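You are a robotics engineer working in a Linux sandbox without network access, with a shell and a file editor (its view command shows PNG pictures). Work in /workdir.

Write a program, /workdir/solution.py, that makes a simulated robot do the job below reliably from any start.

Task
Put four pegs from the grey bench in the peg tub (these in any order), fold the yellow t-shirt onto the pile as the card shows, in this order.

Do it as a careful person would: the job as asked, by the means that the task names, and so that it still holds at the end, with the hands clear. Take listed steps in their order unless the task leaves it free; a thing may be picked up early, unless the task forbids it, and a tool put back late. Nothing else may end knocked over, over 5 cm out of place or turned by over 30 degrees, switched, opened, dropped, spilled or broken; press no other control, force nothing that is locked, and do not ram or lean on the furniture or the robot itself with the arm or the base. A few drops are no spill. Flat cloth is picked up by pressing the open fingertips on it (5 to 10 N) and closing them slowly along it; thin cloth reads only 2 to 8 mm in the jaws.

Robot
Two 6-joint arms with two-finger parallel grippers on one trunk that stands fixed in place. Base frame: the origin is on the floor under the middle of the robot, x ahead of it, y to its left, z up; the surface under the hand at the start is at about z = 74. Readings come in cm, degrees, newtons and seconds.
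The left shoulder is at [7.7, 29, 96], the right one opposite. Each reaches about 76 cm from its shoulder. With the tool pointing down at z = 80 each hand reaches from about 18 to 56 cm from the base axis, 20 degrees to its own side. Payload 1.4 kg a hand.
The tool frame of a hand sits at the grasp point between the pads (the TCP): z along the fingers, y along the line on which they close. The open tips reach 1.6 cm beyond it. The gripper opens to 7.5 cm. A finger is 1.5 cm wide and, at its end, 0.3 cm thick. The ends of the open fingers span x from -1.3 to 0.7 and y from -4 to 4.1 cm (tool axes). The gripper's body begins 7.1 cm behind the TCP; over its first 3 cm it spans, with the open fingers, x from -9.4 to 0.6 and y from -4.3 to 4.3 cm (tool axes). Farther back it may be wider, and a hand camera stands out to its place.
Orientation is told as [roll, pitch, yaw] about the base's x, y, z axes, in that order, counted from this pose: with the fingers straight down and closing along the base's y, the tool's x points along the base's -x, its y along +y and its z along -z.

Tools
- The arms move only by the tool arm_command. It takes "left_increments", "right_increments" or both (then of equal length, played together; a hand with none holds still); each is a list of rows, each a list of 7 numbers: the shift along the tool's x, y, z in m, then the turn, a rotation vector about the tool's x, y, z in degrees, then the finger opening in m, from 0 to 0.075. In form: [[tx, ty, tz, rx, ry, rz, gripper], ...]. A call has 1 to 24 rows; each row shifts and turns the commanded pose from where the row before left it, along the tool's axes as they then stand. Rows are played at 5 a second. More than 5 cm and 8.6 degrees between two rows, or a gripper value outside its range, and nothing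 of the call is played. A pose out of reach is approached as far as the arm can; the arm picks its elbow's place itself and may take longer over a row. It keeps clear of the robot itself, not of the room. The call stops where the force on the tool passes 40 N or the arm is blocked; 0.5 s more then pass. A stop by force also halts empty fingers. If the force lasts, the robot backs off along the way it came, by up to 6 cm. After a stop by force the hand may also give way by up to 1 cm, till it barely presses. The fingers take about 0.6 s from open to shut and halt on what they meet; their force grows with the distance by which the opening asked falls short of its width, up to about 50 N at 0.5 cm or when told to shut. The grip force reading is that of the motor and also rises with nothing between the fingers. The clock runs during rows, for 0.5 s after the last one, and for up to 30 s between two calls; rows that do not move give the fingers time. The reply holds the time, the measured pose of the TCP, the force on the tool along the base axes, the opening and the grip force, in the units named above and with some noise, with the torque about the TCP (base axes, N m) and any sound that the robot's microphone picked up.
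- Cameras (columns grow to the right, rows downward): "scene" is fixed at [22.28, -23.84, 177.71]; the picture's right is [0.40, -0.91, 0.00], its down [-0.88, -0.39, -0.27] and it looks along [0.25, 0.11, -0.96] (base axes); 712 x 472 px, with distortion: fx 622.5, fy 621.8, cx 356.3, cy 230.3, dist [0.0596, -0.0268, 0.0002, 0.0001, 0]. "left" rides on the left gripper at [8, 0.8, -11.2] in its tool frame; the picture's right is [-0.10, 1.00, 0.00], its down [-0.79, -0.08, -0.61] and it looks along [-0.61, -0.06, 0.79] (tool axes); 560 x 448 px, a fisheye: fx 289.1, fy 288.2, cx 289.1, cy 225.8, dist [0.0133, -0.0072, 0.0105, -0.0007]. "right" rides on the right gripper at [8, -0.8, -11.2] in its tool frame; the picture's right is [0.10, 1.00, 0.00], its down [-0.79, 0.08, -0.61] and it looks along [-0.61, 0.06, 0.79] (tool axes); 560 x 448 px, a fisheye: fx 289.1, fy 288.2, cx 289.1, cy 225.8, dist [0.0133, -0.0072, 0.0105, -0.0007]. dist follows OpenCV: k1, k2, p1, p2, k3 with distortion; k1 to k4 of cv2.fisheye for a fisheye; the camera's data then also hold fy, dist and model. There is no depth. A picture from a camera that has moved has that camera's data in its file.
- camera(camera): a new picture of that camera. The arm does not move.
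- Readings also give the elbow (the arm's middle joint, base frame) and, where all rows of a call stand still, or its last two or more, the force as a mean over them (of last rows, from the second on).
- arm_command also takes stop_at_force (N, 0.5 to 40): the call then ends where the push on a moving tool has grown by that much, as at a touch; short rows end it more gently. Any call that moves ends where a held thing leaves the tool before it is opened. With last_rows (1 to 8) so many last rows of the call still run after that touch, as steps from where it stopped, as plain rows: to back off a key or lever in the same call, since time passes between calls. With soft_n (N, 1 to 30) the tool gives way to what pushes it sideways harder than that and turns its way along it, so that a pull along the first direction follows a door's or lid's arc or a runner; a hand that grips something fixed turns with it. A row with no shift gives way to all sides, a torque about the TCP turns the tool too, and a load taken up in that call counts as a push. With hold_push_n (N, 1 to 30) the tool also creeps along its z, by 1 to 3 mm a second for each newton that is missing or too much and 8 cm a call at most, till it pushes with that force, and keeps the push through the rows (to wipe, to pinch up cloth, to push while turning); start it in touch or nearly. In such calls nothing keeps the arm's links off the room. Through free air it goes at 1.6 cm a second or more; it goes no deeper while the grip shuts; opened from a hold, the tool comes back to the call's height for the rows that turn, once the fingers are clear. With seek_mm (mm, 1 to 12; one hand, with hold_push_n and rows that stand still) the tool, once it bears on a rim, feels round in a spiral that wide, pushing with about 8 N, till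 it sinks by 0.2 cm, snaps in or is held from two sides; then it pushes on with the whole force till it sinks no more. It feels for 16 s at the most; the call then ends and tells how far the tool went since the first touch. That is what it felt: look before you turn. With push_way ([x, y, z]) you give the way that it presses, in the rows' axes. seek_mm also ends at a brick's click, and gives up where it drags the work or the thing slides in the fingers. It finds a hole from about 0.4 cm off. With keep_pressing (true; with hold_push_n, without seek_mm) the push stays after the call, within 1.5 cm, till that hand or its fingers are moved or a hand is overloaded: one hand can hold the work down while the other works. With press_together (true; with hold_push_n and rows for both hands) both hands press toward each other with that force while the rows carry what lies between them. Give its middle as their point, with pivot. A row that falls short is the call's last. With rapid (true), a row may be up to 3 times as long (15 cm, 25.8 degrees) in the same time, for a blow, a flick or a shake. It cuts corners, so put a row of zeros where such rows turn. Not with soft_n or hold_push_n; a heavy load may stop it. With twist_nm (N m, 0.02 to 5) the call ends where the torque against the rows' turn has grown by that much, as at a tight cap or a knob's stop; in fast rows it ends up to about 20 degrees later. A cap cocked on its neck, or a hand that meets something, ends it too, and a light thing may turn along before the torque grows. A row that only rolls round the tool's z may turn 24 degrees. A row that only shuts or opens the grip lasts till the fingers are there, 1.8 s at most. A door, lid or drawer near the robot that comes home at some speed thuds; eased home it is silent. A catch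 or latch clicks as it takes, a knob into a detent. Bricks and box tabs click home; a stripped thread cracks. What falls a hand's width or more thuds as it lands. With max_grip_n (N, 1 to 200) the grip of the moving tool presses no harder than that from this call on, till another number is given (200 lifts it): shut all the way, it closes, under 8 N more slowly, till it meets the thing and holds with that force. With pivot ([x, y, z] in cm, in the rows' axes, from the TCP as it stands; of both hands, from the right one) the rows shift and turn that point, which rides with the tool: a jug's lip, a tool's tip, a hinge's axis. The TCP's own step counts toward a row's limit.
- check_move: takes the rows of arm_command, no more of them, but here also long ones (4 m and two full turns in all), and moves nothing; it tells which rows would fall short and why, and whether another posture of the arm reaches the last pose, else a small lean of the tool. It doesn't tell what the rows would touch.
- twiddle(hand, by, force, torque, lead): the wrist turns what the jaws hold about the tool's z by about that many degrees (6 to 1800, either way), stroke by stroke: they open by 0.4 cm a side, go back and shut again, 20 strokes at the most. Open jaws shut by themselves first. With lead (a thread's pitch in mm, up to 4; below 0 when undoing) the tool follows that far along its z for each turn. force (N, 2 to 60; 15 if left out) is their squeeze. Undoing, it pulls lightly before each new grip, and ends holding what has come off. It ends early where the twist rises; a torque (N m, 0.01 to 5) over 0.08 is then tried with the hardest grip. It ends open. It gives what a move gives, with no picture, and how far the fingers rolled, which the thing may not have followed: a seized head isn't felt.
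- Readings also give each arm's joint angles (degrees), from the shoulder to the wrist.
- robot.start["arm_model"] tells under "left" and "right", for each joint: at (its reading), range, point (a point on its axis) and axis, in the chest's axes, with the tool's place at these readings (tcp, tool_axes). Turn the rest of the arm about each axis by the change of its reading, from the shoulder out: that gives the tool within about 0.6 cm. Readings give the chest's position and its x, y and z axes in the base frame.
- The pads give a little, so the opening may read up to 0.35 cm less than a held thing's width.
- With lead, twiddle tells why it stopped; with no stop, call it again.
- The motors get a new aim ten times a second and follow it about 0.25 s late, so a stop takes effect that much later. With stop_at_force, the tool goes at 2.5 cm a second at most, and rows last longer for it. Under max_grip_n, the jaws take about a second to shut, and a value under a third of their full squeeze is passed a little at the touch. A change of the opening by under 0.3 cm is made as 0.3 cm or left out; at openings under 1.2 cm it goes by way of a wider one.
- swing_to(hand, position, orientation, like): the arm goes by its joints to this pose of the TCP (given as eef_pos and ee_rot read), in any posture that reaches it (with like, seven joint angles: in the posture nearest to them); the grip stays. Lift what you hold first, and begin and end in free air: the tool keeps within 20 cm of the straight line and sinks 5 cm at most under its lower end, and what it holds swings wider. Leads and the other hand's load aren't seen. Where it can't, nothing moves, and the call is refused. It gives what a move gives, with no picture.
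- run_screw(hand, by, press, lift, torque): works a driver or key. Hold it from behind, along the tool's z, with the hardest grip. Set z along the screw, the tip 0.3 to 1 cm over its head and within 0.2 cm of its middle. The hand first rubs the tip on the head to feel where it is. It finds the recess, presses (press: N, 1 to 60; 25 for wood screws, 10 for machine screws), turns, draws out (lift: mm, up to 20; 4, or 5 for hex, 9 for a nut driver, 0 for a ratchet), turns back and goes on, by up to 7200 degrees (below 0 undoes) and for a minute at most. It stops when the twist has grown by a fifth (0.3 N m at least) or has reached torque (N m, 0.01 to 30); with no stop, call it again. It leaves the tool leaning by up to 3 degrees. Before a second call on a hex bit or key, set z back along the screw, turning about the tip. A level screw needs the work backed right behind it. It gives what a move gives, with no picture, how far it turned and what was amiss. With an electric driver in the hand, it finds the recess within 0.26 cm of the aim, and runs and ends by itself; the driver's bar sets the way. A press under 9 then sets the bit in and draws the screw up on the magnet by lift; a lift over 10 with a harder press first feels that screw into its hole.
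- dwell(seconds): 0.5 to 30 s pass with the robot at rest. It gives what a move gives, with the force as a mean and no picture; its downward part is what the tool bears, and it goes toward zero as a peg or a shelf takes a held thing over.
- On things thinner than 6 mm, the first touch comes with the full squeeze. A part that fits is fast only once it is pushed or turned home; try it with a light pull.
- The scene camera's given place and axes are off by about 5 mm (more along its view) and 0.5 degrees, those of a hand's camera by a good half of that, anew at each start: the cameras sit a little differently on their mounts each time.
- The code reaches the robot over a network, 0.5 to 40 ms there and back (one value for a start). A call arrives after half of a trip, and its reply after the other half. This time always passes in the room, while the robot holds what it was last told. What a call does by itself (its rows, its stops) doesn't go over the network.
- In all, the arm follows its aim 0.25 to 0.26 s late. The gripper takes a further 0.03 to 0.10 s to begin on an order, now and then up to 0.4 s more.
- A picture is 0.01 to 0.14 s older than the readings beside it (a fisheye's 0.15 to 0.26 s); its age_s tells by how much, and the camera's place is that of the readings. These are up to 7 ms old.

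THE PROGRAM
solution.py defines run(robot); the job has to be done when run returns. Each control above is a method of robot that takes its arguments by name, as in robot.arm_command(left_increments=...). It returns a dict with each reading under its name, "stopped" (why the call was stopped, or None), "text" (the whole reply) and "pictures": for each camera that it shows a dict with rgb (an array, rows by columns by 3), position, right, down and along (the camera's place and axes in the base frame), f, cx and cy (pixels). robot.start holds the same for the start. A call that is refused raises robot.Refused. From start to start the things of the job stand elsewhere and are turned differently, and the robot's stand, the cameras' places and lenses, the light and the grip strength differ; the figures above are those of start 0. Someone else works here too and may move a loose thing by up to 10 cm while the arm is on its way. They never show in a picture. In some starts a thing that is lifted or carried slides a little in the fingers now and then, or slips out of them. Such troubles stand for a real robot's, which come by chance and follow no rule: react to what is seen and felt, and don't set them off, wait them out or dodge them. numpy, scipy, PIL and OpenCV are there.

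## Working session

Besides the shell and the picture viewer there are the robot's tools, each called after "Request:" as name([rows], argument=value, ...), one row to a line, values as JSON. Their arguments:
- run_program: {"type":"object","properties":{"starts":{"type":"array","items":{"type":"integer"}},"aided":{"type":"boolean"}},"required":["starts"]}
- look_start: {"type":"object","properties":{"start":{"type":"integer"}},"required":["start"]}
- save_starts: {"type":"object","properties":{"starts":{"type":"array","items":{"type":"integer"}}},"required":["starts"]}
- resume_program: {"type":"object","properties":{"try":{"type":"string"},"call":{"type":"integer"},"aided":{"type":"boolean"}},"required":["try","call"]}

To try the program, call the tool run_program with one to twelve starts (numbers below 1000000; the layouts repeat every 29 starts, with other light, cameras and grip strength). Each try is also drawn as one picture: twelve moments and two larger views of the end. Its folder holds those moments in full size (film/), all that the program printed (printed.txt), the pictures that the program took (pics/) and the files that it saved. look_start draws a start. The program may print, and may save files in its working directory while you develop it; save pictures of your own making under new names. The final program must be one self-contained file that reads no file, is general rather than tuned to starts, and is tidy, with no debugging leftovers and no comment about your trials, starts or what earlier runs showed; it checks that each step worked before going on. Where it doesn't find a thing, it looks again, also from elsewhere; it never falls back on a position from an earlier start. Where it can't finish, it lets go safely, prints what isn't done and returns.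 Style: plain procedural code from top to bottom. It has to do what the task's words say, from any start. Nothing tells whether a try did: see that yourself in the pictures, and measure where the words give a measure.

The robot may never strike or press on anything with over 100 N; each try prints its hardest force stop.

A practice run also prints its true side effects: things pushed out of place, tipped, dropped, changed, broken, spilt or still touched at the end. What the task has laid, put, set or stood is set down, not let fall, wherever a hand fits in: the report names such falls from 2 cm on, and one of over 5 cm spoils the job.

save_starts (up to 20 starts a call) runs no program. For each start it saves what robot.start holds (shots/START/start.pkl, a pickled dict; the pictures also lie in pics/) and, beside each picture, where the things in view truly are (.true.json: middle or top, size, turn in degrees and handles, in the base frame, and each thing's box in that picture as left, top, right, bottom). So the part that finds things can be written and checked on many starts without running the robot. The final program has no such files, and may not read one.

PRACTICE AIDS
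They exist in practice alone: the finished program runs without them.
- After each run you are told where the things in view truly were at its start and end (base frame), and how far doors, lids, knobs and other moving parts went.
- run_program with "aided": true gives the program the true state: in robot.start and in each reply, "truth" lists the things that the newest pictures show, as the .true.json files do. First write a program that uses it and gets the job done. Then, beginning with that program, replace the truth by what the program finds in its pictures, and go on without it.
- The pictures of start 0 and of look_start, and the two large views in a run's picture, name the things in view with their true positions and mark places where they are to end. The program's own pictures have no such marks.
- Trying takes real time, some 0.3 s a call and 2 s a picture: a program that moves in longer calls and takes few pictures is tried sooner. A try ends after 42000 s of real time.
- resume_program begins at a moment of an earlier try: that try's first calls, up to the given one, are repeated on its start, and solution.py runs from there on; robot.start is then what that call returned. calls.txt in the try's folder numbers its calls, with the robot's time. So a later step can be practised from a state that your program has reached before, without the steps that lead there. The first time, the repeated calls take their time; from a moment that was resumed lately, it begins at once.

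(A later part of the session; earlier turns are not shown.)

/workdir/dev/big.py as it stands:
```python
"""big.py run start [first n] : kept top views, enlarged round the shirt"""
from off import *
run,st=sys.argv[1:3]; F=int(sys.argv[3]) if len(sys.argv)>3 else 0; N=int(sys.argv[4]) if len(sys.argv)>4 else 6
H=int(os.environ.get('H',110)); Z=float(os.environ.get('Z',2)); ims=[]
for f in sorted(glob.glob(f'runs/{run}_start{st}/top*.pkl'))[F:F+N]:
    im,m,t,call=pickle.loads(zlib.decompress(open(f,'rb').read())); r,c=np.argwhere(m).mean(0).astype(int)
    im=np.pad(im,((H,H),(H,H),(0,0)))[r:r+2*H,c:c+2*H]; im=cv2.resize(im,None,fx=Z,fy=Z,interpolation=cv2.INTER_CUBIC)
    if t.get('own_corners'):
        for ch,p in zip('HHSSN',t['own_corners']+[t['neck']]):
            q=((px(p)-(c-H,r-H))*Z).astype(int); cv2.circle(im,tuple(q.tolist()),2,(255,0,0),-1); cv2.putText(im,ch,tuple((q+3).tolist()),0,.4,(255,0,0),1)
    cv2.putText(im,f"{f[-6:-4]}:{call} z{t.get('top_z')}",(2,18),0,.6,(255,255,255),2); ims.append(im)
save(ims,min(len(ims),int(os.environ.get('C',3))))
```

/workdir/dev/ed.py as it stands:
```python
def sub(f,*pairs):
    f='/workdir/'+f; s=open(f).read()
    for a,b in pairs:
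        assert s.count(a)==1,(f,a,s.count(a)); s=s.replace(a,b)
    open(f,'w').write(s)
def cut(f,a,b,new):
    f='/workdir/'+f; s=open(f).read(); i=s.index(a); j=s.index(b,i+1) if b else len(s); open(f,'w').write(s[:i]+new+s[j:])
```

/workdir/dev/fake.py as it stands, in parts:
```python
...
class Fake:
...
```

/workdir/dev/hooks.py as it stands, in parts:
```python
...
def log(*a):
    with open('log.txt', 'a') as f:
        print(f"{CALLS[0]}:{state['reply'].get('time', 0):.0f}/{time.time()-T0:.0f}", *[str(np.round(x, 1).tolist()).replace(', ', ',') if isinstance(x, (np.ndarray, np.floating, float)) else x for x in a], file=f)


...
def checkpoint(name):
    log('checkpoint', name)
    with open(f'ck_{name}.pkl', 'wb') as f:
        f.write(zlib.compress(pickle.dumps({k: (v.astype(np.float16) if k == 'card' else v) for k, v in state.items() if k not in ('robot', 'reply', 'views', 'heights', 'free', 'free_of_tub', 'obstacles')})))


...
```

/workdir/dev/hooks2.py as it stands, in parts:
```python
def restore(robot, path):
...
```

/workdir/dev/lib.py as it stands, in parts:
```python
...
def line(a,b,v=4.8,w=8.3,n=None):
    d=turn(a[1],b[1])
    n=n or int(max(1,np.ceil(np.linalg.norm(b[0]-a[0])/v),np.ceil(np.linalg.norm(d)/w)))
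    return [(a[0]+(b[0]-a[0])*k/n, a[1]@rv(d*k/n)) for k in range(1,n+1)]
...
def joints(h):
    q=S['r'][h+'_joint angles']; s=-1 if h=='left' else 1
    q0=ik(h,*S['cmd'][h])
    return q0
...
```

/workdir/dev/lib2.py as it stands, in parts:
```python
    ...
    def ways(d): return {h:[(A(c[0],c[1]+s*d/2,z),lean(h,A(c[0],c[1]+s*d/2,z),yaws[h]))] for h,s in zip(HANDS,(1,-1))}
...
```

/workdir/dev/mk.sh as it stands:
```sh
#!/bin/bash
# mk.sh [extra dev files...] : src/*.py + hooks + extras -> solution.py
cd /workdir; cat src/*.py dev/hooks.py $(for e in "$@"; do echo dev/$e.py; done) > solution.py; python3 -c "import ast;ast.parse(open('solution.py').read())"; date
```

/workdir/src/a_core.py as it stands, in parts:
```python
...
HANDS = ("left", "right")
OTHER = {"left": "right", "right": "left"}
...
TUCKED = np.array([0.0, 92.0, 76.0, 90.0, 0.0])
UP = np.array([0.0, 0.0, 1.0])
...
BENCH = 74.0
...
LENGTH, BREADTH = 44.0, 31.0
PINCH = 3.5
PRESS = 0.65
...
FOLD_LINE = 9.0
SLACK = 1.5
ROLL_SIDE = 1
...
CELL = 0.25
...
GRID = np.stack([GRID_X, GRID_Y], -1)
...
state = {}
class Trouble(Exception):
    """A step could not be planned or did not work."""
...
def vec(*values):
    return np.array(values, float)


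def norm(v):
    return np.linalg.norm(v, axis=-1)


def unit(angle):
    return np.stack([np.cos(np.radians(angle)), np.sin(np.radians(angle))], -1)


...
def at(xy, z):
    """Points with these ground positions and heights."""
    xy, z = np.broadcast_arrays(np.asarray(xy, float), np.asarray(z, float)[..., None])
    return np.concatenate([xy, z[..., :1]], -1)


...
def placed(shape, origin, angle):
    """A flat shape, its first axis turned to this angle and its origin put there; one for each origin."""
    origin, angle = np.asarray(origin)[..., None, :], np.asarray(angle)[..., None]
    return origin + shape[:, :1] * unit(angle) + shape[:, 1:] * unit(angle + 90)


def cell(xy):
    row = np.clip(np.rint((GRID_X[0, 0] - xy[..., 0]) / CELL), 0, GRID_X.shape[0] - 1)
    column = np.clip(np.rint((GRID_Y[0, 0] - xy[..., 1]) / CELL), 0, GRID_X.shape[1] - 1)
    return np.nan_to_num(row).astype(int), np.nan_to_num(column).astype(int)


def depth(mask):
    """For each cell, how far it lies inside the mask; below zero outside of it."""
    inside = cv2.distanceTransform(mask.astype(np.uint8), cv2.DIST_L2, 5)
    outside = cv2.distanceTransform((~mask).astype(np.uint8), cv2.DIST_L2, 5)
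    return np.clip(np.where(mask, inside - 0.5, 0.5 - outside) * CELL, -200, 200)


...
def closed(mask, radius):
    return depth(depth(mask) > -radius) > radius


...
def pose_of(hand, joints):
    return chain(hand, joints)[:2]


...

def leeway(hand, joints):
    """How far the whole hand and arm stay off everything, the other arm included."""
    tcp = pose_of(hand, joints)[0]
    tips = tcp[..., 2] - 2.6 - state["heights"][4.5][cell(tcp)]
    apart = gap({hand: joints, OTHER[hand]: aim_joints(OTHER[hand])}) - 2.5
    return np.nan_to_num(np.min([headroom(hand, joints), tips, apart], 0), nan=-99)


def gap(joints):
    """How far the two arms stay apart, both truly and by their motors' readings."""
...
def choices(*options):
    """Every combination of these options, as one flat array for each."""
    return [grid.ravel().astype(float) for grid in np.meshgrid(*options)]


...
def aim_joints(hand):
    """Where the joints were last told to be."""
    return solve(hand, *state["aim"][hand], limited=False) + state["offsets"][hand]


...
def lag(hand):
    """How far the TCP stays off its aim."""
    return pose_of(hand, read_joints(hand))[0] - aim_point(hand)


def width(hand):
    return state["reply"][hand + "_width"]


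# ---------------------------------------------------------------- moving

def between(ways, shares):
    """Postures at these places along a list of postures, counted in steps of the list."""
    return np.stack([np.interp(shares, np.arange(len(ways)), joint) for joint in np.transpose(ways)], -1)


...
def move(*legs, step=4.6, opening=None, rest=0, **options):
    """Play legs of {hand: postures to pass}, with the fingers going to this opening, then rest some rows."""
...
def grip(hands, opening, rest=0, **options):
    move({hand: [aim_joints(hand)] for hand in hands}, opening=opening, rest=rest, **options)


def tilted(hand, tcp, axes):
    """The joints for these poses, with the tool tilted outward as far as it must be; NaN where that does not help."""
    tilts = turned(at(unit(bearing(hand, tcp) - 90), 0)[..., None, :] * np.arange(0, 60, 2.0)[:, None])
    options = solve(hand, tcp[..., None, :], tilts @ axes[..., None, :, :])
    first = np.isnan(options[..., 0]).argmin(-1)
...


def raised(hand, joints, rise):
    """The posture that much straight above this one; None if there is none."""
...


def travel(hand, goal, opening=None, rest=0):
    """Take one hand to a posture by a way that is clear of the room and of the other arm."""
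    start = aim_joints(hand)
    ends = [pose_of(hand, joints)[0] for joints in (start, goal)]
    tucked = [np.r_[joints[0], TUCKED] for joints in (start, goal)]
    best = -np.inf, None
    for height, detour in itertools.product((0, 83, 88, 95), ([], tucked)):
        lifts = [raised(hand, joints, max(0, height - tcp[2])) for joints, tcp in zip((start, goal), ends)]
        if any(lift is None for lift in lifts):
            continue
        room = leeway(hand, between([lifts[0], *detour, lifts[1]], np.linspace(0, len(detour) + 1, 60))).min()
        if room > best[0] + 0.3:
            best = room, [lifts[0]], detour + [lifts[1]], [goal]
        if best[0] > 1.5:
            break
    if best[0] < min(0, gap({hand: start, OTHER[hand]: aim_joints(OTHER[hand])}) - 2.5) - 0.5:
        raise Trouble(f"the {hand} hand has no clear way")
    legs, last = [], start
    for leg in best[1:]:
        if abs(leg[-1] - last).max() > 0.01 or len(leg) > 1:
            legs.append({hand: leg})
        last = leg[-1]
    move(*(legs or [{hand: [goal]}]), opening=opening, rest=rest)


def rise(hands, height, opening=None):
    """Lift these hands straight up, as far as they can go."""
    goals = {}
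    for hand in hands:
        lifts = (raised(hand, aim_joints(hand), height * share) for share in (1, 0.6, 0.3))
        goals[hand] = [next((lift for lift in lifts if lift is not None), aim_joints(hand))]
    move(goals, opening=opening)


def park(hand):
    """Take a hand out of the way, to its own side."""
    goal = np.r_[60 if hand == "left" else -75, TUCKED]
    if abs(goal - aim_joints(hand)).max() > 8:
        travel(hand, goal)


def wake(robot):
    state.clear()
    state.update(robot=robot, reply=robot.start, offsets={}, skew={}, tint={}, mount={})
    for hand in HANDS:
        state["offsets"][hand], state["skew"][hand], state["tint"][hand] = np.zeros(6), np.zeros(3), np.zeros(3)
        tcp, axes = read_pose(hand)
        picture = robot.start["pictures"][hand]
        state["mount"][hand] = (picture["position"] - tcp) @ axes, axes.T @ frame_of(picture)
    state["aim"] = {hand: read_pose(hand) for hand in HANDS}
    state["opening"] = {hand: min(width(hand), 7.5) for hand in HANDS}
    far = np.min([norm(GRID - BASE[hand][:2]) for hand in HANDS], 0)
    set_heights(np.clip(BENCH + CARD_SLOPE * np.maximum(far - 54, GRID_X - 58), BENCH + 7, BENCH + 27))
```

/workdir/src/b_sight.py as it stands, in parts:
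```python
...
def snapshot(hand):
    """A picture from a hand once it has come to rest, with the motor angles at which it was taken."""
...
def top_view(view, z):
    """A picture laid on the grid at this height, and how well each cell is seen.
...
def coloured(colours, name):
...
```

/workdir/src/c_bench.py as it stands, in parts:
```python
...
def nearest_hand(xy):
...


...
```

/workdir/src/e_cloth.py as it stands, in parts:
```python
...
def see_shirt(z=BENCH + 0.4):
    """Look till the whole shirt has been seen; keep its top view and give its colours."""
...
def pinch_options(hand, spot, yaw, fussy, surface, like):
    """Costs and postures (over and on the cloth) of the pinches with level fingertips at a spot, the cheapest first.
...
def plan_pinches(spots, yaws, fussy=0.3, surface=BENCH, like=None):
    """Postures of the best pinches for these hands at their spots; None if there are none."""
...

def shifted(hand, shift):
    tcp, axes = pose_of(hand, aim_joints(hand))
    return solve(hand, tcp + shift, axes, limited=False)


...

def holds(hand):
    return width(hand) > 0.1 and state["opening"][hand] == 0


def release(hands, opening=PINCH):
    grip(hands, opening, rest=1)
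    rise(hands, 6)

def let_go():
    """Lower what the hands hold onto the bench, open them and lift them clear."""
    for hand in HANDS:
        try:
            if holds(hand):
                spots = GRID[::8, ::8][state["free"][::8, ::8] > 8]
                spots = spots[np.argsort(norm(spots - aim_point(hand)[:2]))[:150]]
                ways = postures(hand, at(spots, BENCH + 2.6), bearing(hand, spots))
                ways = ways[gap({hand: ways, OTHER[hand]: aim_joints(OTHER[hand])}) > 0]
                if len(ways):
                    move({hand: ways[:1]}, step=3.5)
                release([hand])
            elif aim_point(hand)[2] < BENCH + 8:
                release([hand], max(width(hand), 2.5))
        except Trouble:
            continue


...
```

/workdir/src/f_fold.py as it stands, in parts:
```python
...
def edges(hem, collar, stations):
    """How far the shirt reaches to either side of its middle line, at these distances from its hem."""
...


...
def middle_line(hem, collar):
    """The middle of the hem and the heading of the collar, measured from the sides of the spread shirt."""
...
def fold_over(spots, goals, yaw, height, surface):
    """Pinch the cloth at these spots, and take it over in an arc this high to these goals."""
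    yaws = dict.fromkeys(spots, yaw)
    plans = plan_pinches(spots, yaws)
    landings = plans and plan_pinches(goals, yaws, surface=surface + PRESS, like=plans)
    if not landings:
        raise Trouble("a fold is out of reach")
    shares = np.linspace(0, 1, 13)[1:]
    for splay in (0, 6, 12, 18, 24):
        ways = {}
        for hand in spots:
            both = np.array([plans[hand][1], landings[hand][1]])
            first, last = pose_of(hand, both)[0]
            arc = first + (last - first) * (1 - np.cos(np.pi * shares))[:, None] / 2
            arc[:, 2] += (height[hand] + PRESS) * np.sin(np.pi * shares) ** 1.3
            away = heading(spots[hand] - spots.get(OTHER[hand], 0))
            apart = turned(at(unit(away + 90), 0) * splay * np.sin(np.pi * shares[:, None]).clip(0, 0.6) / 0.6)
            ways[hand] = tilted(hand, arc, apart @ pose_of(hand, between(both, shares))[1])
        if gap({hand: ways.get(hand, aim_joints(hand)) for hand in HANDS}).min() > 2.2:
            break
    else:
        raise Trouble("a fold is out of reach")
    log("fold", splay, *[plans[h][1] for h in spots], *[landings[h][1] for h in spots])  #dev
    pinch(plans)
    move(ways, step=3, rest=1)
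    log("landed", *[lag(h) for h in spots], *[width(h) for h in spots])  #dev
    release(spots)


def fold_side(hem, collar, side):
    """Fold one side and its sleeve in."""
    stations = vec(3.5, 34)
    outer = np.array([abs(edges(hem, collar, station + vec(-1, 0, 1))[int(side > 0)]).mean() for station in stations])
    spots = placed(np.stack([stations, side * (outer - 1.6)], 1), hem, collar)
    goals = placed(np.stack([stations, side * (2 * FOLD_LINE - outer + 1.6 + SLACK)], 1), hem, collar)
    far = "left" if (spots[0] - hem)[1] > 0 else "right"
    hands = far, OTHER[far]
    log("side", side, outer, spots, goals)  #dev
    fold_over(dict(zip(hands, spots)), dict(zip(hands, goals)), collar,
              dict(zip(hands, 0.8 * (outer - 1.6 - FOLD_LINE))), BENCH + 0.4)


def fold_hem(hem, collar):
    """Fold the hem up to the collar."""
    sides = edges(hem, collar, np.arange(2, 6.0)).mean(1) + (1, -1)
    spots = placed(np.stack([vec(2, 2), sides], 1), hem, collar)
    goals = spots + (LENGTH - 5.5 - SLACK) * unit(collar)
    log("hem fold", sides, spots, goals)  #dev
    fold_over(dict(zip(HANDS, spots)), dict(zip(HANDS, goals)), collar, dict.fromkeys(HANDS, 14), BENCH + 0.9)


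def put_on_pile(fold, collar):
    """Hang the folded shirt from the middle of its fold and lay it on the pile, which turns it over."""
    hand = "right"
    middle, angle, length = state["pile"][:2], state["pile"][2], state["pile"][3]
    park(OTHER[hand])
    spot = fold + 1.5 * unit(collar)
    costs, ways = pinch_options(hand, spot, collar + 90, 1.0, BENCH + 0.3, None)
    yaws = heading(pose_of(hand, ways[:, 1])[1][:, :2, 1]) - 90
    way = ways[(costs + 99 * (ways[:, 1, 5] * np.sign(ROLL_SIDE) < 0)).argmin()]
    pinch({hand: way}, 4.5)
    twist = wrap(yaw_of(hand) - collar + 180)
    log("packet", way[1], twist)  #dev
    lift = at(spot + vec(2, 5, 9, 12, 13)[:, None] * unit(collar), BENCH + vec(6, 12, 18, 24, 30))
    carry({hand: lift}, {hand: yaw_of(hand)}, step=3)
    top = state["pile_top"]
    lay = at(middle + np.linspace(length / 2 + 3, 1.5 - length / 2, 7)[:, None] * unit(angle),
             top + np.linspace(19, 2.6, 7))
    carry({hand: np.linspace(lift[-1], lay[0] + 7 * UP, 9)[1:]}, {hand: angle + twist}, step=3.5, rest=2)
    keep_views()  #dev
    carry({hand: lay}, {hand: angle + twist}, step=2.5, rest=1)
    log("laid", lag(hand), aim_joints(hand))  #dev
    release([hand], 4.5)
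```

View /workdir/tmp/s.png

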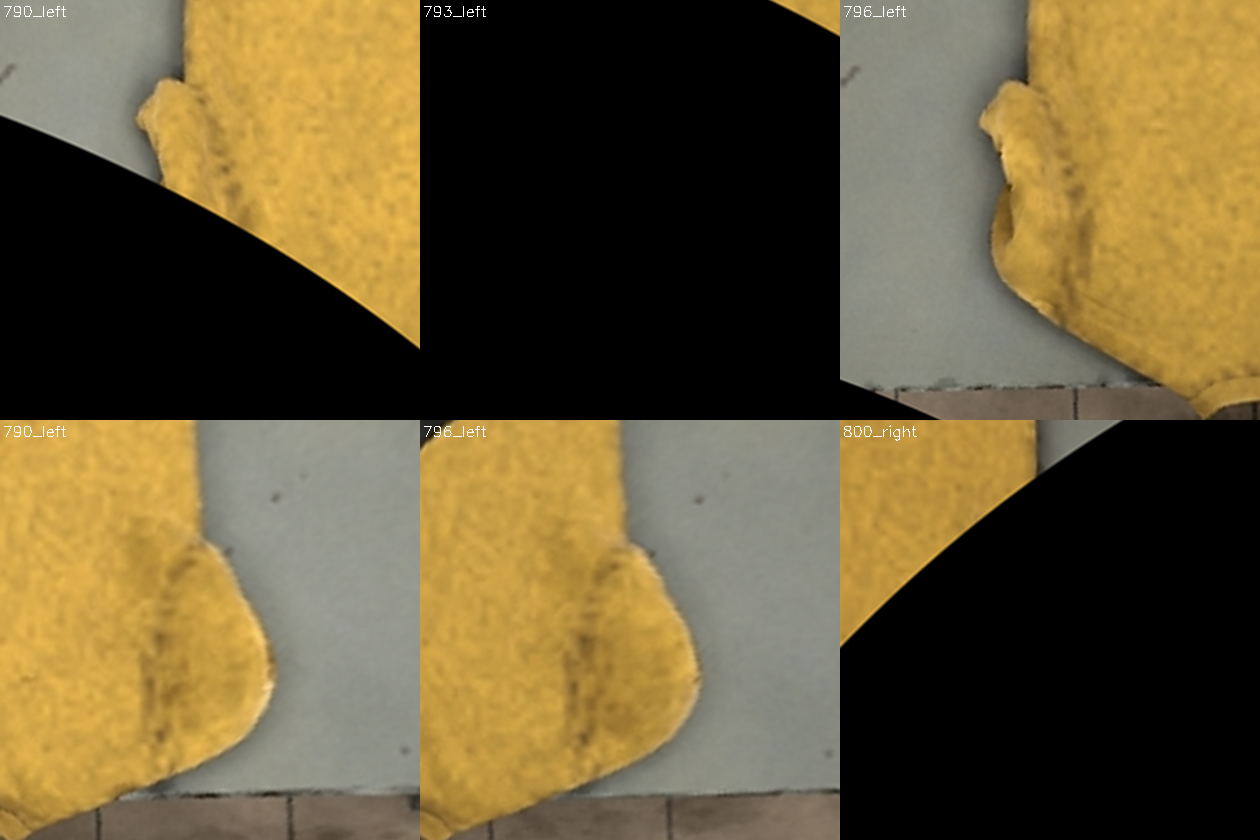

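```bash
cd /workdir && python3 - <<'EOF'
import sys; sys.path.insert(0,'dev')
from ed import *
sub('src/a_core.py',('''def leeway(hand, joints):
    """How far the whole hand and arm stay off everything, the other arm included."""''','''def leeway(hand, joints, other=None):
    """How far the whole hand and arm stay off everything, the other arm included."""
    other = aim_joints(OTHER[hand]) if other is None else other'''),
("apart = gap({hand: joints, OTHER[hand]: aim_joints(OTHER[hand])}) - 2.5","apart = gap({hand: joints, OTHER[hand]: other}) - 2.5"))
cut('src/a_core.py','def travel(','def rise(','''def route(hand, start, goal, other):
    """Legs of a way between two postures that is clear of the room and of the other arm; None if there is none."""
    ends = [pose_of(hand, joints)[0] for joints in (start, goal)]
    tucked = [np.r_[joints[0], TUCKED] for joints in (start, goal)]
    best = -np.inf, None
    for height, detour in itertools.product((0, 83, 88, 95), ([], tucked, tucked[:1], tucked[1:])):
        lifts = [raised(hand, joints, max(0, height - tcp[2])) for joints, tcp in zip((start, goal), ends)]
        if any(lift is None for lift in lifts):
            continue
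        room = leeway(hand, between([lifts[0], *detour, lifts[1]], np.linspace(0, len(detour) + 1, 60)), other).min()
        if room > best[0] + 0.3:
            best = room, [lifts[0]], detour + [lifts[1]], [goal]
        if best[0] > 1.5:
            break
    if best[0] < min(0, gap({hand: start, OTHER[hand]: other}) - 2.5) - 0.5:
        return None
    legs = []
    for leg in best[1:]:
        if abs(leg[-1] - start).max() > 0.01 or len(leg) > 1:
            legs.append({hand: leg})
        start = leg[-1]
    return legs or [{hand: [goal]}]


def parked(hand):
    return np.r_[60 if hand == "left" else -75, TUCKED]


def travel(goals, opening=None, rest=0):
    """Take the hands to these postures one after the other, by way of their parking places if need be."""
    aside = [[]] + [[(hand, parked(hand)) for hand in hands] for count in (1, 2)
                    for hands in itertools.permutations(HANDS, count) if not any(map(holds, hands))]
    for first, then in itertools.product(aside, itertools.permutations(goals.items())):
        places, trips = {hand: aim_joints(hand) for hand in HANDS}, []
        for hand, goal in first + list(then):
            trips.append(route(hand, places[hand], goal, places[OTHER[hand]]))
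            places[hand] = goal
            if trips[-1] is None:
                break
        else:
            for legs in trips:
                move(*legs, opening=opening if list(legs[0])[0] in goals else None, rest=rest)
            return
    raise Trouble("there is no clear way for the hands")


''')
cut('src/a_core.py','    goal = np.r_[60 if hand','def wake','''    if abs(parked(hand) - aim_joints(hand)).max() > 8:
        travel({hand: parked(hand)})


''')
sub('src/a_core.py',('''# ---------------------------------------------------------------- moving
''','''def holds(hand):
    return width(hand) > 0.1 and state["opening"][hand] == 0


# ---------------------------------------------------------------- moving
'''))
import re
for f in ('b_sight','d_pegs'):
    s=open(f'src/{f}.py').read(); s=re.sub(r'travel\(hand, ([\w\[\]]+)',r'travel({hand: \1}',s); open(f'src/{f}.py','w').write(s)
cut('src/e_cloth.py','def shifted(','def let_go','''def shifted(hand, joints, shift):
    """These postures with the TCP shifted, where the arm can do that."""
    tcp, axes = pose_of(hand, joints)
    moved = tilted(hand, tcp + shift, axes)
    return np.where(np.isnan(moved), joints, moved)


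def seen_shift(hand, spot, z):
    """How far this hand sees the shirt's outline round a spot off from where the top view has it."""
    colours, quality = top_view(snapshot(hand), z)
    near = (norm(GRID - spot) < 9) & (depth(quality > 0.1) > 0.5)
    edge = GRID[near & (abs(depth(closed(coloured(colours, "yellow"), 0.4))) < 0.2)]
    shifts = np.stack(choices(*[np.arange(-2, 2.1, CELL)] * 2), 1)
    misfit = abs(depth(state["shirt"])[cell(edge - shifts[:, None])]).clip(0, 1.5).sum(1)
    return shifts[(misfit / max(len(edge), 30) + 0.08 * norm(shifts)).argmin()]


def approach(plans, opening, z=BENCH + 0.5):
    """Bring the hands over their pinches and let each check its place by its own camera; give the shifts found."""
    high = {hand: shifted(hand, plans[hand][0], 6 * UP) for hand in plans}
    if len(plans) == 2 and gap(high) < 2.5:
        high = {hand: plans[hand][0] for hand in plans}
    travel(high, opening=0)
    shifts = {hand: at(seen_shift(hand, pose_of(hand, plans[hand][1])[0][:2], z), 0) for hand in plans}
    log("shifts", *shifts.values())  #dev
    for hand in plans:
        plans[hand] = shifted(hand, plans[hand], shifts[hand])
    move({hand: [plans[hand][0]] for hand in plans}, opening=opening, rest=1)
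    return shifts


def press(goals, deep=PRESS):
    """Go down to these postures, and trim them till the fingertips bear on the cloth as hard as they should."""
    move({hand: [goals[hand]] for hand in goals}, step=2, rest=1)
    for _ in range(3):
        off = {hand: lag(hand)[2] - deep for hand in goals}
        log("press", *[lag(hand) for hand in goals])  #dev
        if max(map(abs, off.values())) < 0.35:
            return
        move({hand: [shifted(hand, aim_joints(hand), UP * np.clip(off[hand], -0.7, 0.7))] for hand in goals}, rest=1)


def pinch(plans, opening=PINCH):
    """Press the open fingertips on the cloth and close them, harder and again where they come up empty."""
    empty = list(plans)
    for attempt in range(3):
        press({hand: plans[hand][1] for hand in empty}, PRESS + 0.3 * attempt)
        grip(empty, 0)
        log("shut", *[round(width(hand), 2) for hand in plans])  #dev
        empty = [hand for hand in plans if not holds(hand)]
        if not empty:
            return
        move({hand: [plans[hand][0]] for hand in empty}, opening=opening + 0.7 * (attempt + 1))
    raise Trouble("the cloth could not be pinched")


def drag(spots, yaw, ways):
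    """Press the open fingertips on the cloth at these spots and draw it over the bench through these shifts."""
    plans = plan_pinches(spots, dict.fromkeys(spots, yaw), fussy=0.05)
    if not plans:
        raise Trouble("the cloth is out of reach")
    approach(plans, PINCH)
    press({hand: plans[hand][1] for hand in plans}, 0.45)
    move({hand: shifted(hand, aim_joints(hand), at(ways[hand], 0)) for hand in plans}, step=2, rest=1)
    log("dragged", *[lag(hand) for hand in plans])  #dev
    rise(plans, 6)


def release(hands, opening=PINCH):
    grip(hands, opening, rest=1)
    rise(hands, 6)


''')
sub('src/f_fold.py',('''    pinch(plans)
    move(ways, step=3, rest=1)''','''    shifts = approach(plans, PINCH)
    pinch(plans)
    move({hand: shifted(hand, ways[hand], shifts[hand]) for hand in ways}, step=3, rest=1)'''),
('''    pinch({hand: way}, 4.5)''','''    plans = {hand: way}
    approach(plans, 4.5, BENCH + 1)
    pinch(plans, 4.5)'''))
cut('src/f_fold.py','def fold_side','def fold_hem','''def free_sleeve(hem, collar, side):
    """Draw the chest away from a sleeve that is rolled under, and back."""
    spot = placed(vec(32, 11 * side)[None], hem, collar)[0]
    hand = nearest_hand(spot)
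    park(OTHER[hand])
    drag({hand: spot}, collar, {hand: np.r_[2:9:2, 6:-3:-2][:, None] * unit(collar - 90 * side)})


def fold_side(hem, collar, side):
    """Fold one side and its sleeve in."""
    stations = vec(2, 32)
    outer = np.array([abs(edges(hem, collar, station + vec(0, 1, 2))[int(side > 0)]).mean() for station in stations])
    spots = placed(np.stack([stations, side * (outer - 1.1)], 1), hem, collar)
    flap = np.maximum(outer, BREADTH / 2) - 1.1 - PINCH / 2 - FOLD_LINE + vec(1, 0)
    goals = placed(np.stack([stations, side * (FOLD_LINE - vec(1, 0) - flap + SLACK)], 1), hem, collar)
    far = "left" if (spots[0] - hem)[1] > 0 else "right"
    hands = far, OTHER[far]
    log("side", side, outer, spots, goals)  #dev
    fold_over(dict(zip(hands, spots)), dict(zip(hands, goals)), collar, dict(zip(hands, 0.8 * flap)), BENCH + 0.4)


''')
sub('src/a_core.py',("SLACK = 1.5","SLACK = 0.7"))
EOF
cat > dev/y1.py <<'EOF'


def run(robot):
    restore(robot, '/workdir/runs/016_start12/ck_pegs.pkl')
    try:
        state["shirt"] = norm(GRID - (45, 8)) < 5
        see_shirt()
        hem, collar = middle_line(vec(66, 8), 180); log('line', hem, collar)
        for side in (1, -1):
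            free_sleeve(hem, collar, side)
            see_shirt(); log('edges', edges(hem, collar, np.arange(2, 40, 6.)))
        hem, collar = middle_line(hem, collar); log('line', hem, collar)
        for side in (1, -1):
            fold_side(hem, collar, side)
            see_shirt(); log('edges', edges(hem, collar, np.arange(2, 40, 6.)))
        checkpoint('sides')
        fold_hem(hem, collar)
        see_shirt(BENCH + 1); log('edges', edges(hem, collar, np.arange(22, 44, 3.)), ends(hem, collar, np.arange(-8, 9, 4.)))
        checkpoint('hem')
        put_on_pile(hem + ends(hem, collar, np.arange(-4, 5.))[0].mean() * unit(collar), collar)
        state["shirt"] = norm(GRID - state["pile"][:2]) < 5
        see_shirt(state["pile_top"] + 1)
    except Exception:
        log(traceback.format_exc())
    pickle.dump(state.get("views"), open("views.pkl", "wb"))
EOF
grep -n "travel(" src/*.py; dev/mk.sh hooks2 y1; cat > dev/dry.py <<'EOF'
"""dry run of a resume experiment on the kinematic stand-in, flat shirt at the usual place"""
import sys; sys.argv=[sys.argv[0],'12']
from fake import *
os.makedirs('/workdir/tmp/dry',exist_ok=True); os.chdir('/workdir/tmp/dry'); open('log.txt','w')
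f=Fake(12); f.n=9; f.pegs=[]; f.tub=np.array([64.4,28.8]); f.shirt=S.placed(TEE,np.array([66,9.]),179); S.run(f); print(round(f.t))
EOF
python3 dev/dry.py; cut -c1-220 tmp/dry/log.txt | grep -v press
```

```text
src/a_core.py:384:def travel(goals, opening=None, rest=0):
src/a_core.py:414:        travel({hand: parked(hand)})
src/b_sight.py:169:    travel({hand: joints}, opening=0, rest=2)
src/d_pegs.py:47:    travel({hand: over}, opening=opening)
src/d_pegs.py:61:        travel({hand: above})
src/d_pegs.py:64:            travel({hand: over})
src/d_pegs.py:143:    travel({hand: over[0]}, opening=3.2)
src/e_cloth.py:99:    travel(high, opening=0)
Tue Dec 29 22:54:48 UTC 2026
74
1:1/0 resync None
1:1/0 lag [0.0,0.0,0.0] [0.0,0.0,0.0]
15:18/1 seen 1 area 1305 0.2 80.5
15:18/1 line [63.3,10.9] 180.9
18:20/1 shifts [-0.8,0.5,0.0]
21:25/1 dragged [0.0,-0.0,0.2]
39:46/2 seen 2 area 1295 0.2 80.5
39:46/2 edges [[-13.5,-14.5,-14.5,-14.8,-19.0,-22.5,-16.0],[14.8,14.5,14.8,14.5,19.8,23.8,17.8]]
43:53/2 shifts [-0.8,-1.5,0.0]
46:58/2 dragged [0.0,0.0,0.5]
63:74/4 seen 3 area 1293 0.2 80.5
63:74/4 edges [[-13.5,-14.5,-14.5,-14.8,-19.0,-22.8,-16.0],[14.8,14.5,14.8,14.5,19.8,23.5,17.8]]
63:74/4 line [63.3,10.9] 181.1
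63:74/4 side 1 [14.4,23.2] [[61.5,-2.5],[31.7,-11.9]] [[61.3,6.8],[31.2,12.0]]
63:74/4 Traceback (most recent call last):
  File "/workdir/solution.py", line 1627, in run
    fold_side(hem, collar, side)
    ~~~~~~~~~^^^^^^^^^^^^^^^^^^^
  File "/workdir/solution.py", line 1517, in fold_side
    fold_over(dict(zip(hands, spots)), dict(zip(hands, goals)), collar, dict(zip(hands, 0.8 * flap)), BENCH + 0.4)
    ~~~~~~~~~^^^^^^^^^^^^^^^^^^^^^^^^^^^^^^^^^^^^^^^^^^^^^^^^^^^^^^^^^^^^^^^^^^^^^^^^^^^^^^^^^^^^^^^^^^^^^^^^^^^^^
  File "/workdir/solution.py", line 1475, in fold_over
    raise Trouble("a fold is out of reach")
sol.Trouble: a fold is out of reach
```

```bash
cd /workdir && python3 - <<'EOF'
import sys; sys.path.insert(0,'dev')
from ed import *
cut('src/f_fold.py','def fold_side','def fold_hem','''def handiest(spots, yaw):
    """The hand that pinches most easily at all of these places."""
    return min(HANDS, key=lambda hand: sum(pinch_options(hand, spot, yaw, 0.3, BENCH, None)[0].min(initial=999)
                                           for spot in spots))


def fold_edge(hem, collar, side, station, line):
    """Take the shirt's side, at this distance from the hem, over a fold this far from the middle line."""
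    outer = abs(edges(hem, collar, station + vec(0, 1, 2))[int(side > 0)]).mean()
    flap = max(outer, BREADTH / 2) - 1.1 - PINCH / 2 - line
    spot, goal = placed(np.array([[station, side * (outer - 1.1)], [station, side * (line - flap + SLACK)]]), hem, collar)
    hand = handiest([spot, goal], collar)
    log("edge", side, hand, outer, spot, goal)  #dev
    park(OTHER[hand])
    fold_over({hand: spot}, {hand: goal}, collar, {hand: 0.8 * flap}, BENCH + 0.4)


''')
sub('dev/y1.py',('''        for side in (1, -1):
            fold_side(hem, collar, side)
''','''        for side, (station, line) in itertools.product((1, -1), ((32, 9), (2, 8))):
            fold_edge(hem, collar, side, station, line)
'''))
EOF
dev/mk.sh hooks2 y1; python3 dev/dry.py; cut -c1-220 tmp/dry/log.txt | grep -v "press\|edges\|seen" | tail -n +8
```

```text
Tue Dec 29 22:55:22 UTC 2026
264
63:74/3 line [63.3,10.9] 181.1
63:74/3 edge 1 right 23.2 [31.7,-11.9] [31.2,12.0]
63:74/3 fold 0 [31.2,36.7,113.3,30.0,90.0,30.1] [54.8,69.8,45.6,64.6,90.0,53.7]
66:76/3 shifts [0.8,0.8,0.0]
70:80/3 shut 0.3
71:83/3 landed [0.0,-0.0,0.0] 0.3
90:106/5 edge 1 left 14.3 [61.5,-2.4] [61.3,6.8]
91:110/5 fold 0 [-34.9,78.0,37.6,28.3,66.8,-28.4] [-25.0,71.9,43.1,37.6,77.3,-22.9]
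94:114/5 shifts [0.0,-0.5,0.0]
99:119/5 shut 0.3
100:121/5 landed [0.0,0.0,0.0] 0.3
118:139/6 edge -1 left 21.6 [30.9,30.8] [31.3,10.2]
119:142/6 fold 0 [1.6,28.1,129.5,22.5,90.0,0.6] [-33.5,35.7,111.8,32.5,90.0,-34.6]
122:145/6 shifts [0.8,0.2,0.0]
125:148/6 shut 0.3
126:151/6 landed [-0.0,0.0,0.0] 0.3
144:168/7 edge -1 left 14.1 [61.0,23.8] [61.2,14.9]
145:171/7 fold 0 [-14.1,69.4,51.7,53.8,79.1,115.3] [-27.4,79.3,34.9,60.0,63.6,102.9]
148:177/7 shifts [2.0,0.5,0.0]
153:182/7 shut 0.3
154:184/7 landed [-0.0,0.0,0.0] 0.3
172:202/8 checkpoint sides
172:202/8 hem fold [-13.1,13.3] [[61.0,24.0],[61.5,-2.5]] [[23.2,23.3],[23.7,-3.2]]
172:202/8 fold 0 [-14.8,68.1,55.4,50.3,76.3,114.9] [29.5,72.9,45.5,29.0,106.2,23.6] [-20.2,7.1,153.0,24.8,104.2,109.3] [45.3,43.5,100.7,46.7,79.6,43.2]
178:211/9 shifts [2.0,0.8,0.0] [1.5,-1.0,0.0]
183:216/9 shut 0.3 0.3
184:220/9 landed [0.0,-1.7,0.0] [-0.1,1.7,-0.0] 0.3 0.3
201:245/9 checkpoint hem
205:253/10 shifts [1.8,0.0,0.0]
209:257/10 shut 0.3
209:257/10 packet [37.5,80.6,36.2,15.4,94.8,4.3] 31.5
212:264/10 Traceback (most recent call last):
  File "/workdir/solution.py", line 1637, in run
    put_on_pile(hem + ends(hem, collar, np.arange(-4, 5.))[0].mean() * unit(collar), collar)
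    ~~~~~~~~~~~^^^^^^^^^^^^^^^^^^^^^^^^^^^^^^^^^^^^^^^^^^^^^^^^^^^^^^^^^^^^^^^^^^^^^^^^^^^^^
  File "/workdir/solution.py", line 1553, in put_on_pile
    keep_views()  #dev
    ~~~~~~~~~~^^
  File "/workdir/solution.py", line 1616, in keep_views
    state['robot'].camera(camera='scene')
    ~~~~~~~~~~~~~~~~~~~~~^^^^^^^^^^^^^^^^
  File "/workdir/solution.py", line 1596, in call
    return getattr(s.r, name)(**k)
           ~~~~~~~~~~~~~~~~~~^^^^^
  File "/workdir/dev/fake.py", line 62, in camera
    h=camera; p,R=s.P[h]; pos=p+R@s.mount[h][0]; F=R@s.mount[h][1]; w=s.rays[h]@F.T; out=None
                  ~~~^^^
KeyError: 'scene'
```

Request:
resume_program(try="016_start12", call=729, aided=true)

```text
start 12: the program ran to its end; ended at 1131 s after 190 calls; force stops 0; side effects: none; picture: runs/021_start12/film.png
truly, at the start (base frame, cm): peg middle [41.0, -2.9, 74.8], turned 29.0 degrees; peg tub middle [68.2, 3.5, 76.3], turned -162.0 degrees; peg middle [46.5, -10.3, 74.8], turned 172.0 degrees; peg middle [42.1, 7.0, 74.8], turned 8.0 degrees; peg middle [45.5, 14.6, 74.8], turned -25.0 degrees; yellow t-shirt middle [53.2, -33.0, 76.2], its own corners (two of the hem, then the upper outer ends) [[47.9, -34.6, 74.3], [53.7, -32.4, 74.2], [55.7, -39.5, 74.1], [50.3, -21.0, 74.2]], the middle of its top edge [58.2, -30.0, 74.2], 22% lying open
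truly, at the end (base frame, cm): peg middle [65.3, 30.1, 75.2], turned -31.0 degrees; peg tub middle [64.4, 28.8, 76.3], turned -168.0 degrees; peg middle [64.7, 28.3, 75.2], turned 153.0 degrees; peg middle [65.5, 29.1, 76.8], turned -32.0 degrees; peg middle [63.5, 27.0, 75.2], turned -26.0 degrees; yellow t-shirt middle [57.1, -57.5, 80.1], its own corners (two of the hem, then the upper outer ends) [[71.0, -55.6, 77.4], [66.7, -65.0, 78.3], [49.7, -60.0, 78.8], [67.5, -50.9, 79.4]], the middle of its top edge [60.1, -52.5, 79.8], 26% lying open; folded green t-shirt middle [57.6, -58.0, 77.1], turned -95.0 degrees; folded blue t-shirt middle [57.4, -59.3, 75.0], turned -98.0 degrees
```

```bash
cd /workdir; cut -c1-230 runs/021_start12/log.txt | grep -v "press"; C=4 Z=1.6 H=105 python3 dev/big.py 021 12 0 12
```

```text
1:854/1 resync stopped in row 1 (left hand): the force on the tool changed by as much as was asked; the commanded pose now lies on the row's line, as far along as the tool got
1:854/1 lag [0.0,0.0,0.0] [0.0,0.0,0.0]
15:875/19 seen 1 area 1236 0.8 77.3
15:875/19 line [65.8,9.6] 178.8
18:878/22 shifts [0.2,0.2,0.0]
21:883/57 dragged [0.3,1.0,0.4]
36:906/83 seen 2 area 1248 0.9 77.3
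36:906/83 edges [[-13.2,-14.2,-15.0,-15.0,-16.8,-16.8,-10.5],[14.8,14.5,15.0,15.5,17.5,20.0,14.0]]
40:913/89 shifts [0.2,0.0,0.0]
43:918/150 dragged [-0.4,-1.3,0.5]
57:936/178 seen 3 area 1288 0.9 77.0
57:936/178 edges [[-15.5,-15.5,-16.0,-15.8,-19.8,-18.0,-12.2],[14.5,14.5,14.8,15.2,17.5,20.0,14.2]]
57:936/178 line [65.3,10.3] 179.7
57:936/178 edge 1 left 19.4 [33.2,-7.8] [33.3,8.3]
58:940/181 fold 0 [-50.1,63.7,60.3,56.0,90.0,-49.8] [-34.3,40.2,103.4,36.4,90.0,-34.1]
62:946/187 shifts [0.2,-0.2,0.0]
65:954/278 shut 0.5
66:956/299 landed [0.3,-0.2,0.3] 0.5
81:975/333 seen 4 area 1021 0.7 77.0
81:975/333 edges [[-14.5,-15.0,-15.0,-14.8,-18.8,-17.0,-10.2],[13.8,11.0,10.5,9.2,9.2,9.5,9.2]]
81:975/333 edge 1 left 13.4 [63.2,-2.0] [63.3,6.3]
82:979/336 fold 0 [-33.9,78.8,37.8,23.7,66.9,-25.2] [-25.3,71.0,47.1,28.5,75.6,-20.7]
86:986/341 shifts [0.2,0.0,0.0]
89:989/354 shut 0.3
90:991/368 landed [0.3,-0.1,0.5] 0.3
104:1005/389 seen 5 area 995 0.7 77.1
104:1005/389 edges [[-14.5,-15.0,-15.0,-14.8,-18.8,-17.0,-10.2],[8.5,9.2,10.0,9.5,9.2,9.5,9.2]]
104:1005/389 edge -1 left 16.5 [33.4,25.9] [33.3,15.5]
104:1005/389 fold 0 [-7.4,32.0,122.1,25.9,90.0,-7.1] [-24.5,34.5,113.9,31.6,90.0,-24.2]
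107:1008/392 shifts [0.2,0.0,0.0]
110:1012/409 shut 0.3
111:1014/427 landed [-0.0,-0.2,0.1] 0.3
125:1027/464 seen 6 area 789 0.6 78.0
125:1027/465 edges [[-14.0,-12.8,-10.5,-9.5,-9.5,-9.5,-9.2],[8.5,8.8,9.5,9.0,8.5,8.5,8.0]]
125:1027/465 edge -1 left 13.8 [63.3,23.1] [63.3,14.4]
125:1027/465 fold 0 [-16.6,73.6,46.6,51.1,70.8,115.1] [-10.7,74.2,38.4,44.5,114.5,44.6]
128:1032/469 shifts [0.5,0.5,0.0]
132:1036/493 shut 0.3
133:1039/516 landed [0.1,0.1,0.1] 0.3
150:1057/546 seen 7 area 629 0.4 79.2
150:1057/546 edges [[-6.0,-5.0,-6.5,-8.5,-10.2,-11.8,-1.8],[8.2,9.0,10.0,9.8,8.5,6.2,3.5]]
150:1057/546 checkpoint sides
150:1057/546 hem fold [-3.2,7.5] [[63.3,13.6],[63.2,2.8]] [[25.5,13.8],[25.4,3.0]]
150:1057/546 fold 6 [-15.6,68.7,52.4,29.0,92.4,4.1] [22.6,83.0,31.7,25.3,55.3,-34.1] [-35.1,35.4,114.9,41.3,93.0,-14.5] [56.1,25.7,144.2,-34.1,80.4,-9.7]
156:1067/554 shifts [0.5,0.0,0.0] [0.5,-0.2,0.0]
159:1075/635 shut 0.4 0.3
160:1079/677 landed [0.1,-0.3,0.2] [0.3,0.1,0.3] 0.2 0.3
169:1092/718 seen 8 area 300 0.2 79.9
169:1092/718 edges [[-0.0,-8.8,-10.5,-11.8,-10.5,-6.2,-6.0,-0.0],[0.0,12.5,12.2,10.2,9.2,9.5,9.0,0.0]] [[24.8,24.8,28.8,26.2,23.8],[35.8,40.2,40.2,40.0,40.2]]
169:1092/718 checkpoint hem
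173:1102/724 shifts [0.0,-0.2,0.0]
176:1110/850 shut 0.6
176:1110/850 packet [47.8,63.6,59.8,56.6,90.0,108.1] -60.0
182:1122/1034 laid [1.0,-0.0,0.5] [-34.0,68.2,39.4,66.5,89.7,28.2]
190:1131/1075 seen 9 area 309 0.3 84.2
```

View /workdir/tmp/s.png

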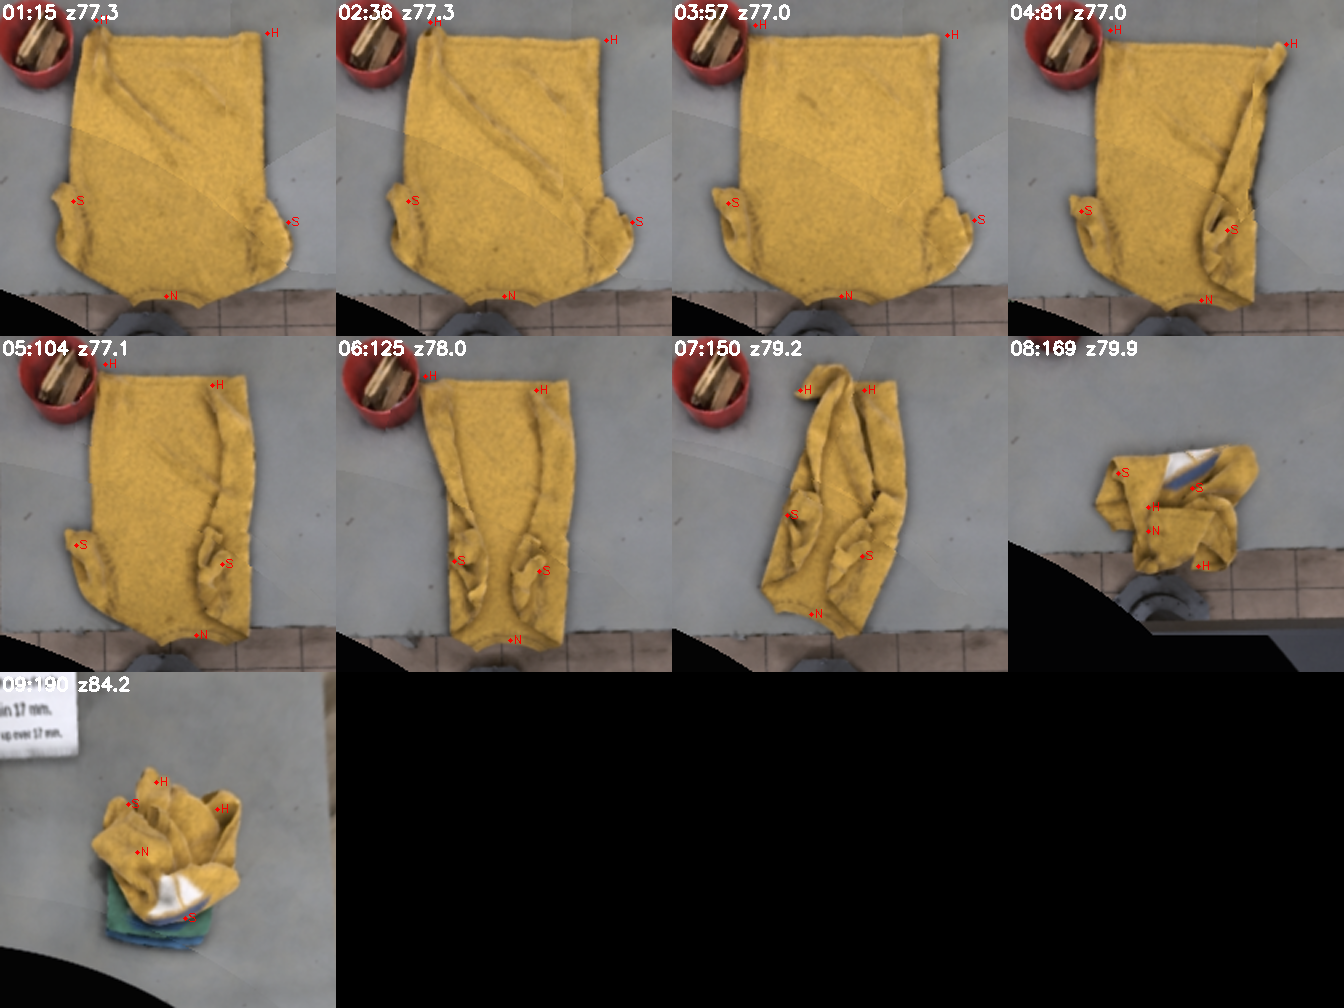

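```bash
cd /workdir && sed -n '786,798p;896,912p' runs/021_start12/calls.txt | tr '\n' ';'; grep -n press runs/021_start12/log.txt | cut -c1-90 | head -30; ls runs/021_start12/pics | grep png | tail -8 | tr '\n' ' '
```

```text
786 936.1 s camera;787 939.9 s arm_command;788 944.0 s arm_command;789 945.0 s dwell;790 946.0 s dwell;791 946.1 s camera;792 947.3 s arm_command;793 948.6 s arm_command;794 954.1 s arm_command;795 956.5 s arm_command;796 957.6 s arm_command;797 958.5 s arm_command;798 960.8 s arm_command;896 1091.4 s arm_command;897 1092.5 s dwell;898 1092.5 s camera;899 1095.6 s arm_command;900 1100.6 s arm_command;901 1101.7 s dwell;902 1101.7 s camera;903 1102.9 s arm_command;904 1104.2 s arm_command;905 1109.7 s arm_command;906 1112.5 s arm_command;907 1117.8 s arm_command;908 1118.9 s arm_command;909 1118.9 s camera;910 1119.0 s camera;911 1122.5 s arm_command;912 1123.8 s arm_command;6:20:881/28 press [0.2,0.1,0.4]
11:42:916/98 press [0.4,-0.3,0.4]
19:64:949/207 press [0.1,-0.2,0.5]
27:88:988/346 press [0.3,-0.1,0.4]
35:109:1011/400 press [0.0,-0.4,0.4]
43:130:1034/478 press [0.0,-0.2,0.2]
44:131:1035/485 press [0.2,-0.2,0.4]
53:158:1069/570 press [0.2,-0.3,0.6] [0.3,0.1,0.5]
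60:175:1104/744 press [0.3,0.4,0.6]
945_right.png 955_left.png 958_left.png 962_right.png 970_scene.png 971_right.png 977_right.png 980_right.png 
```

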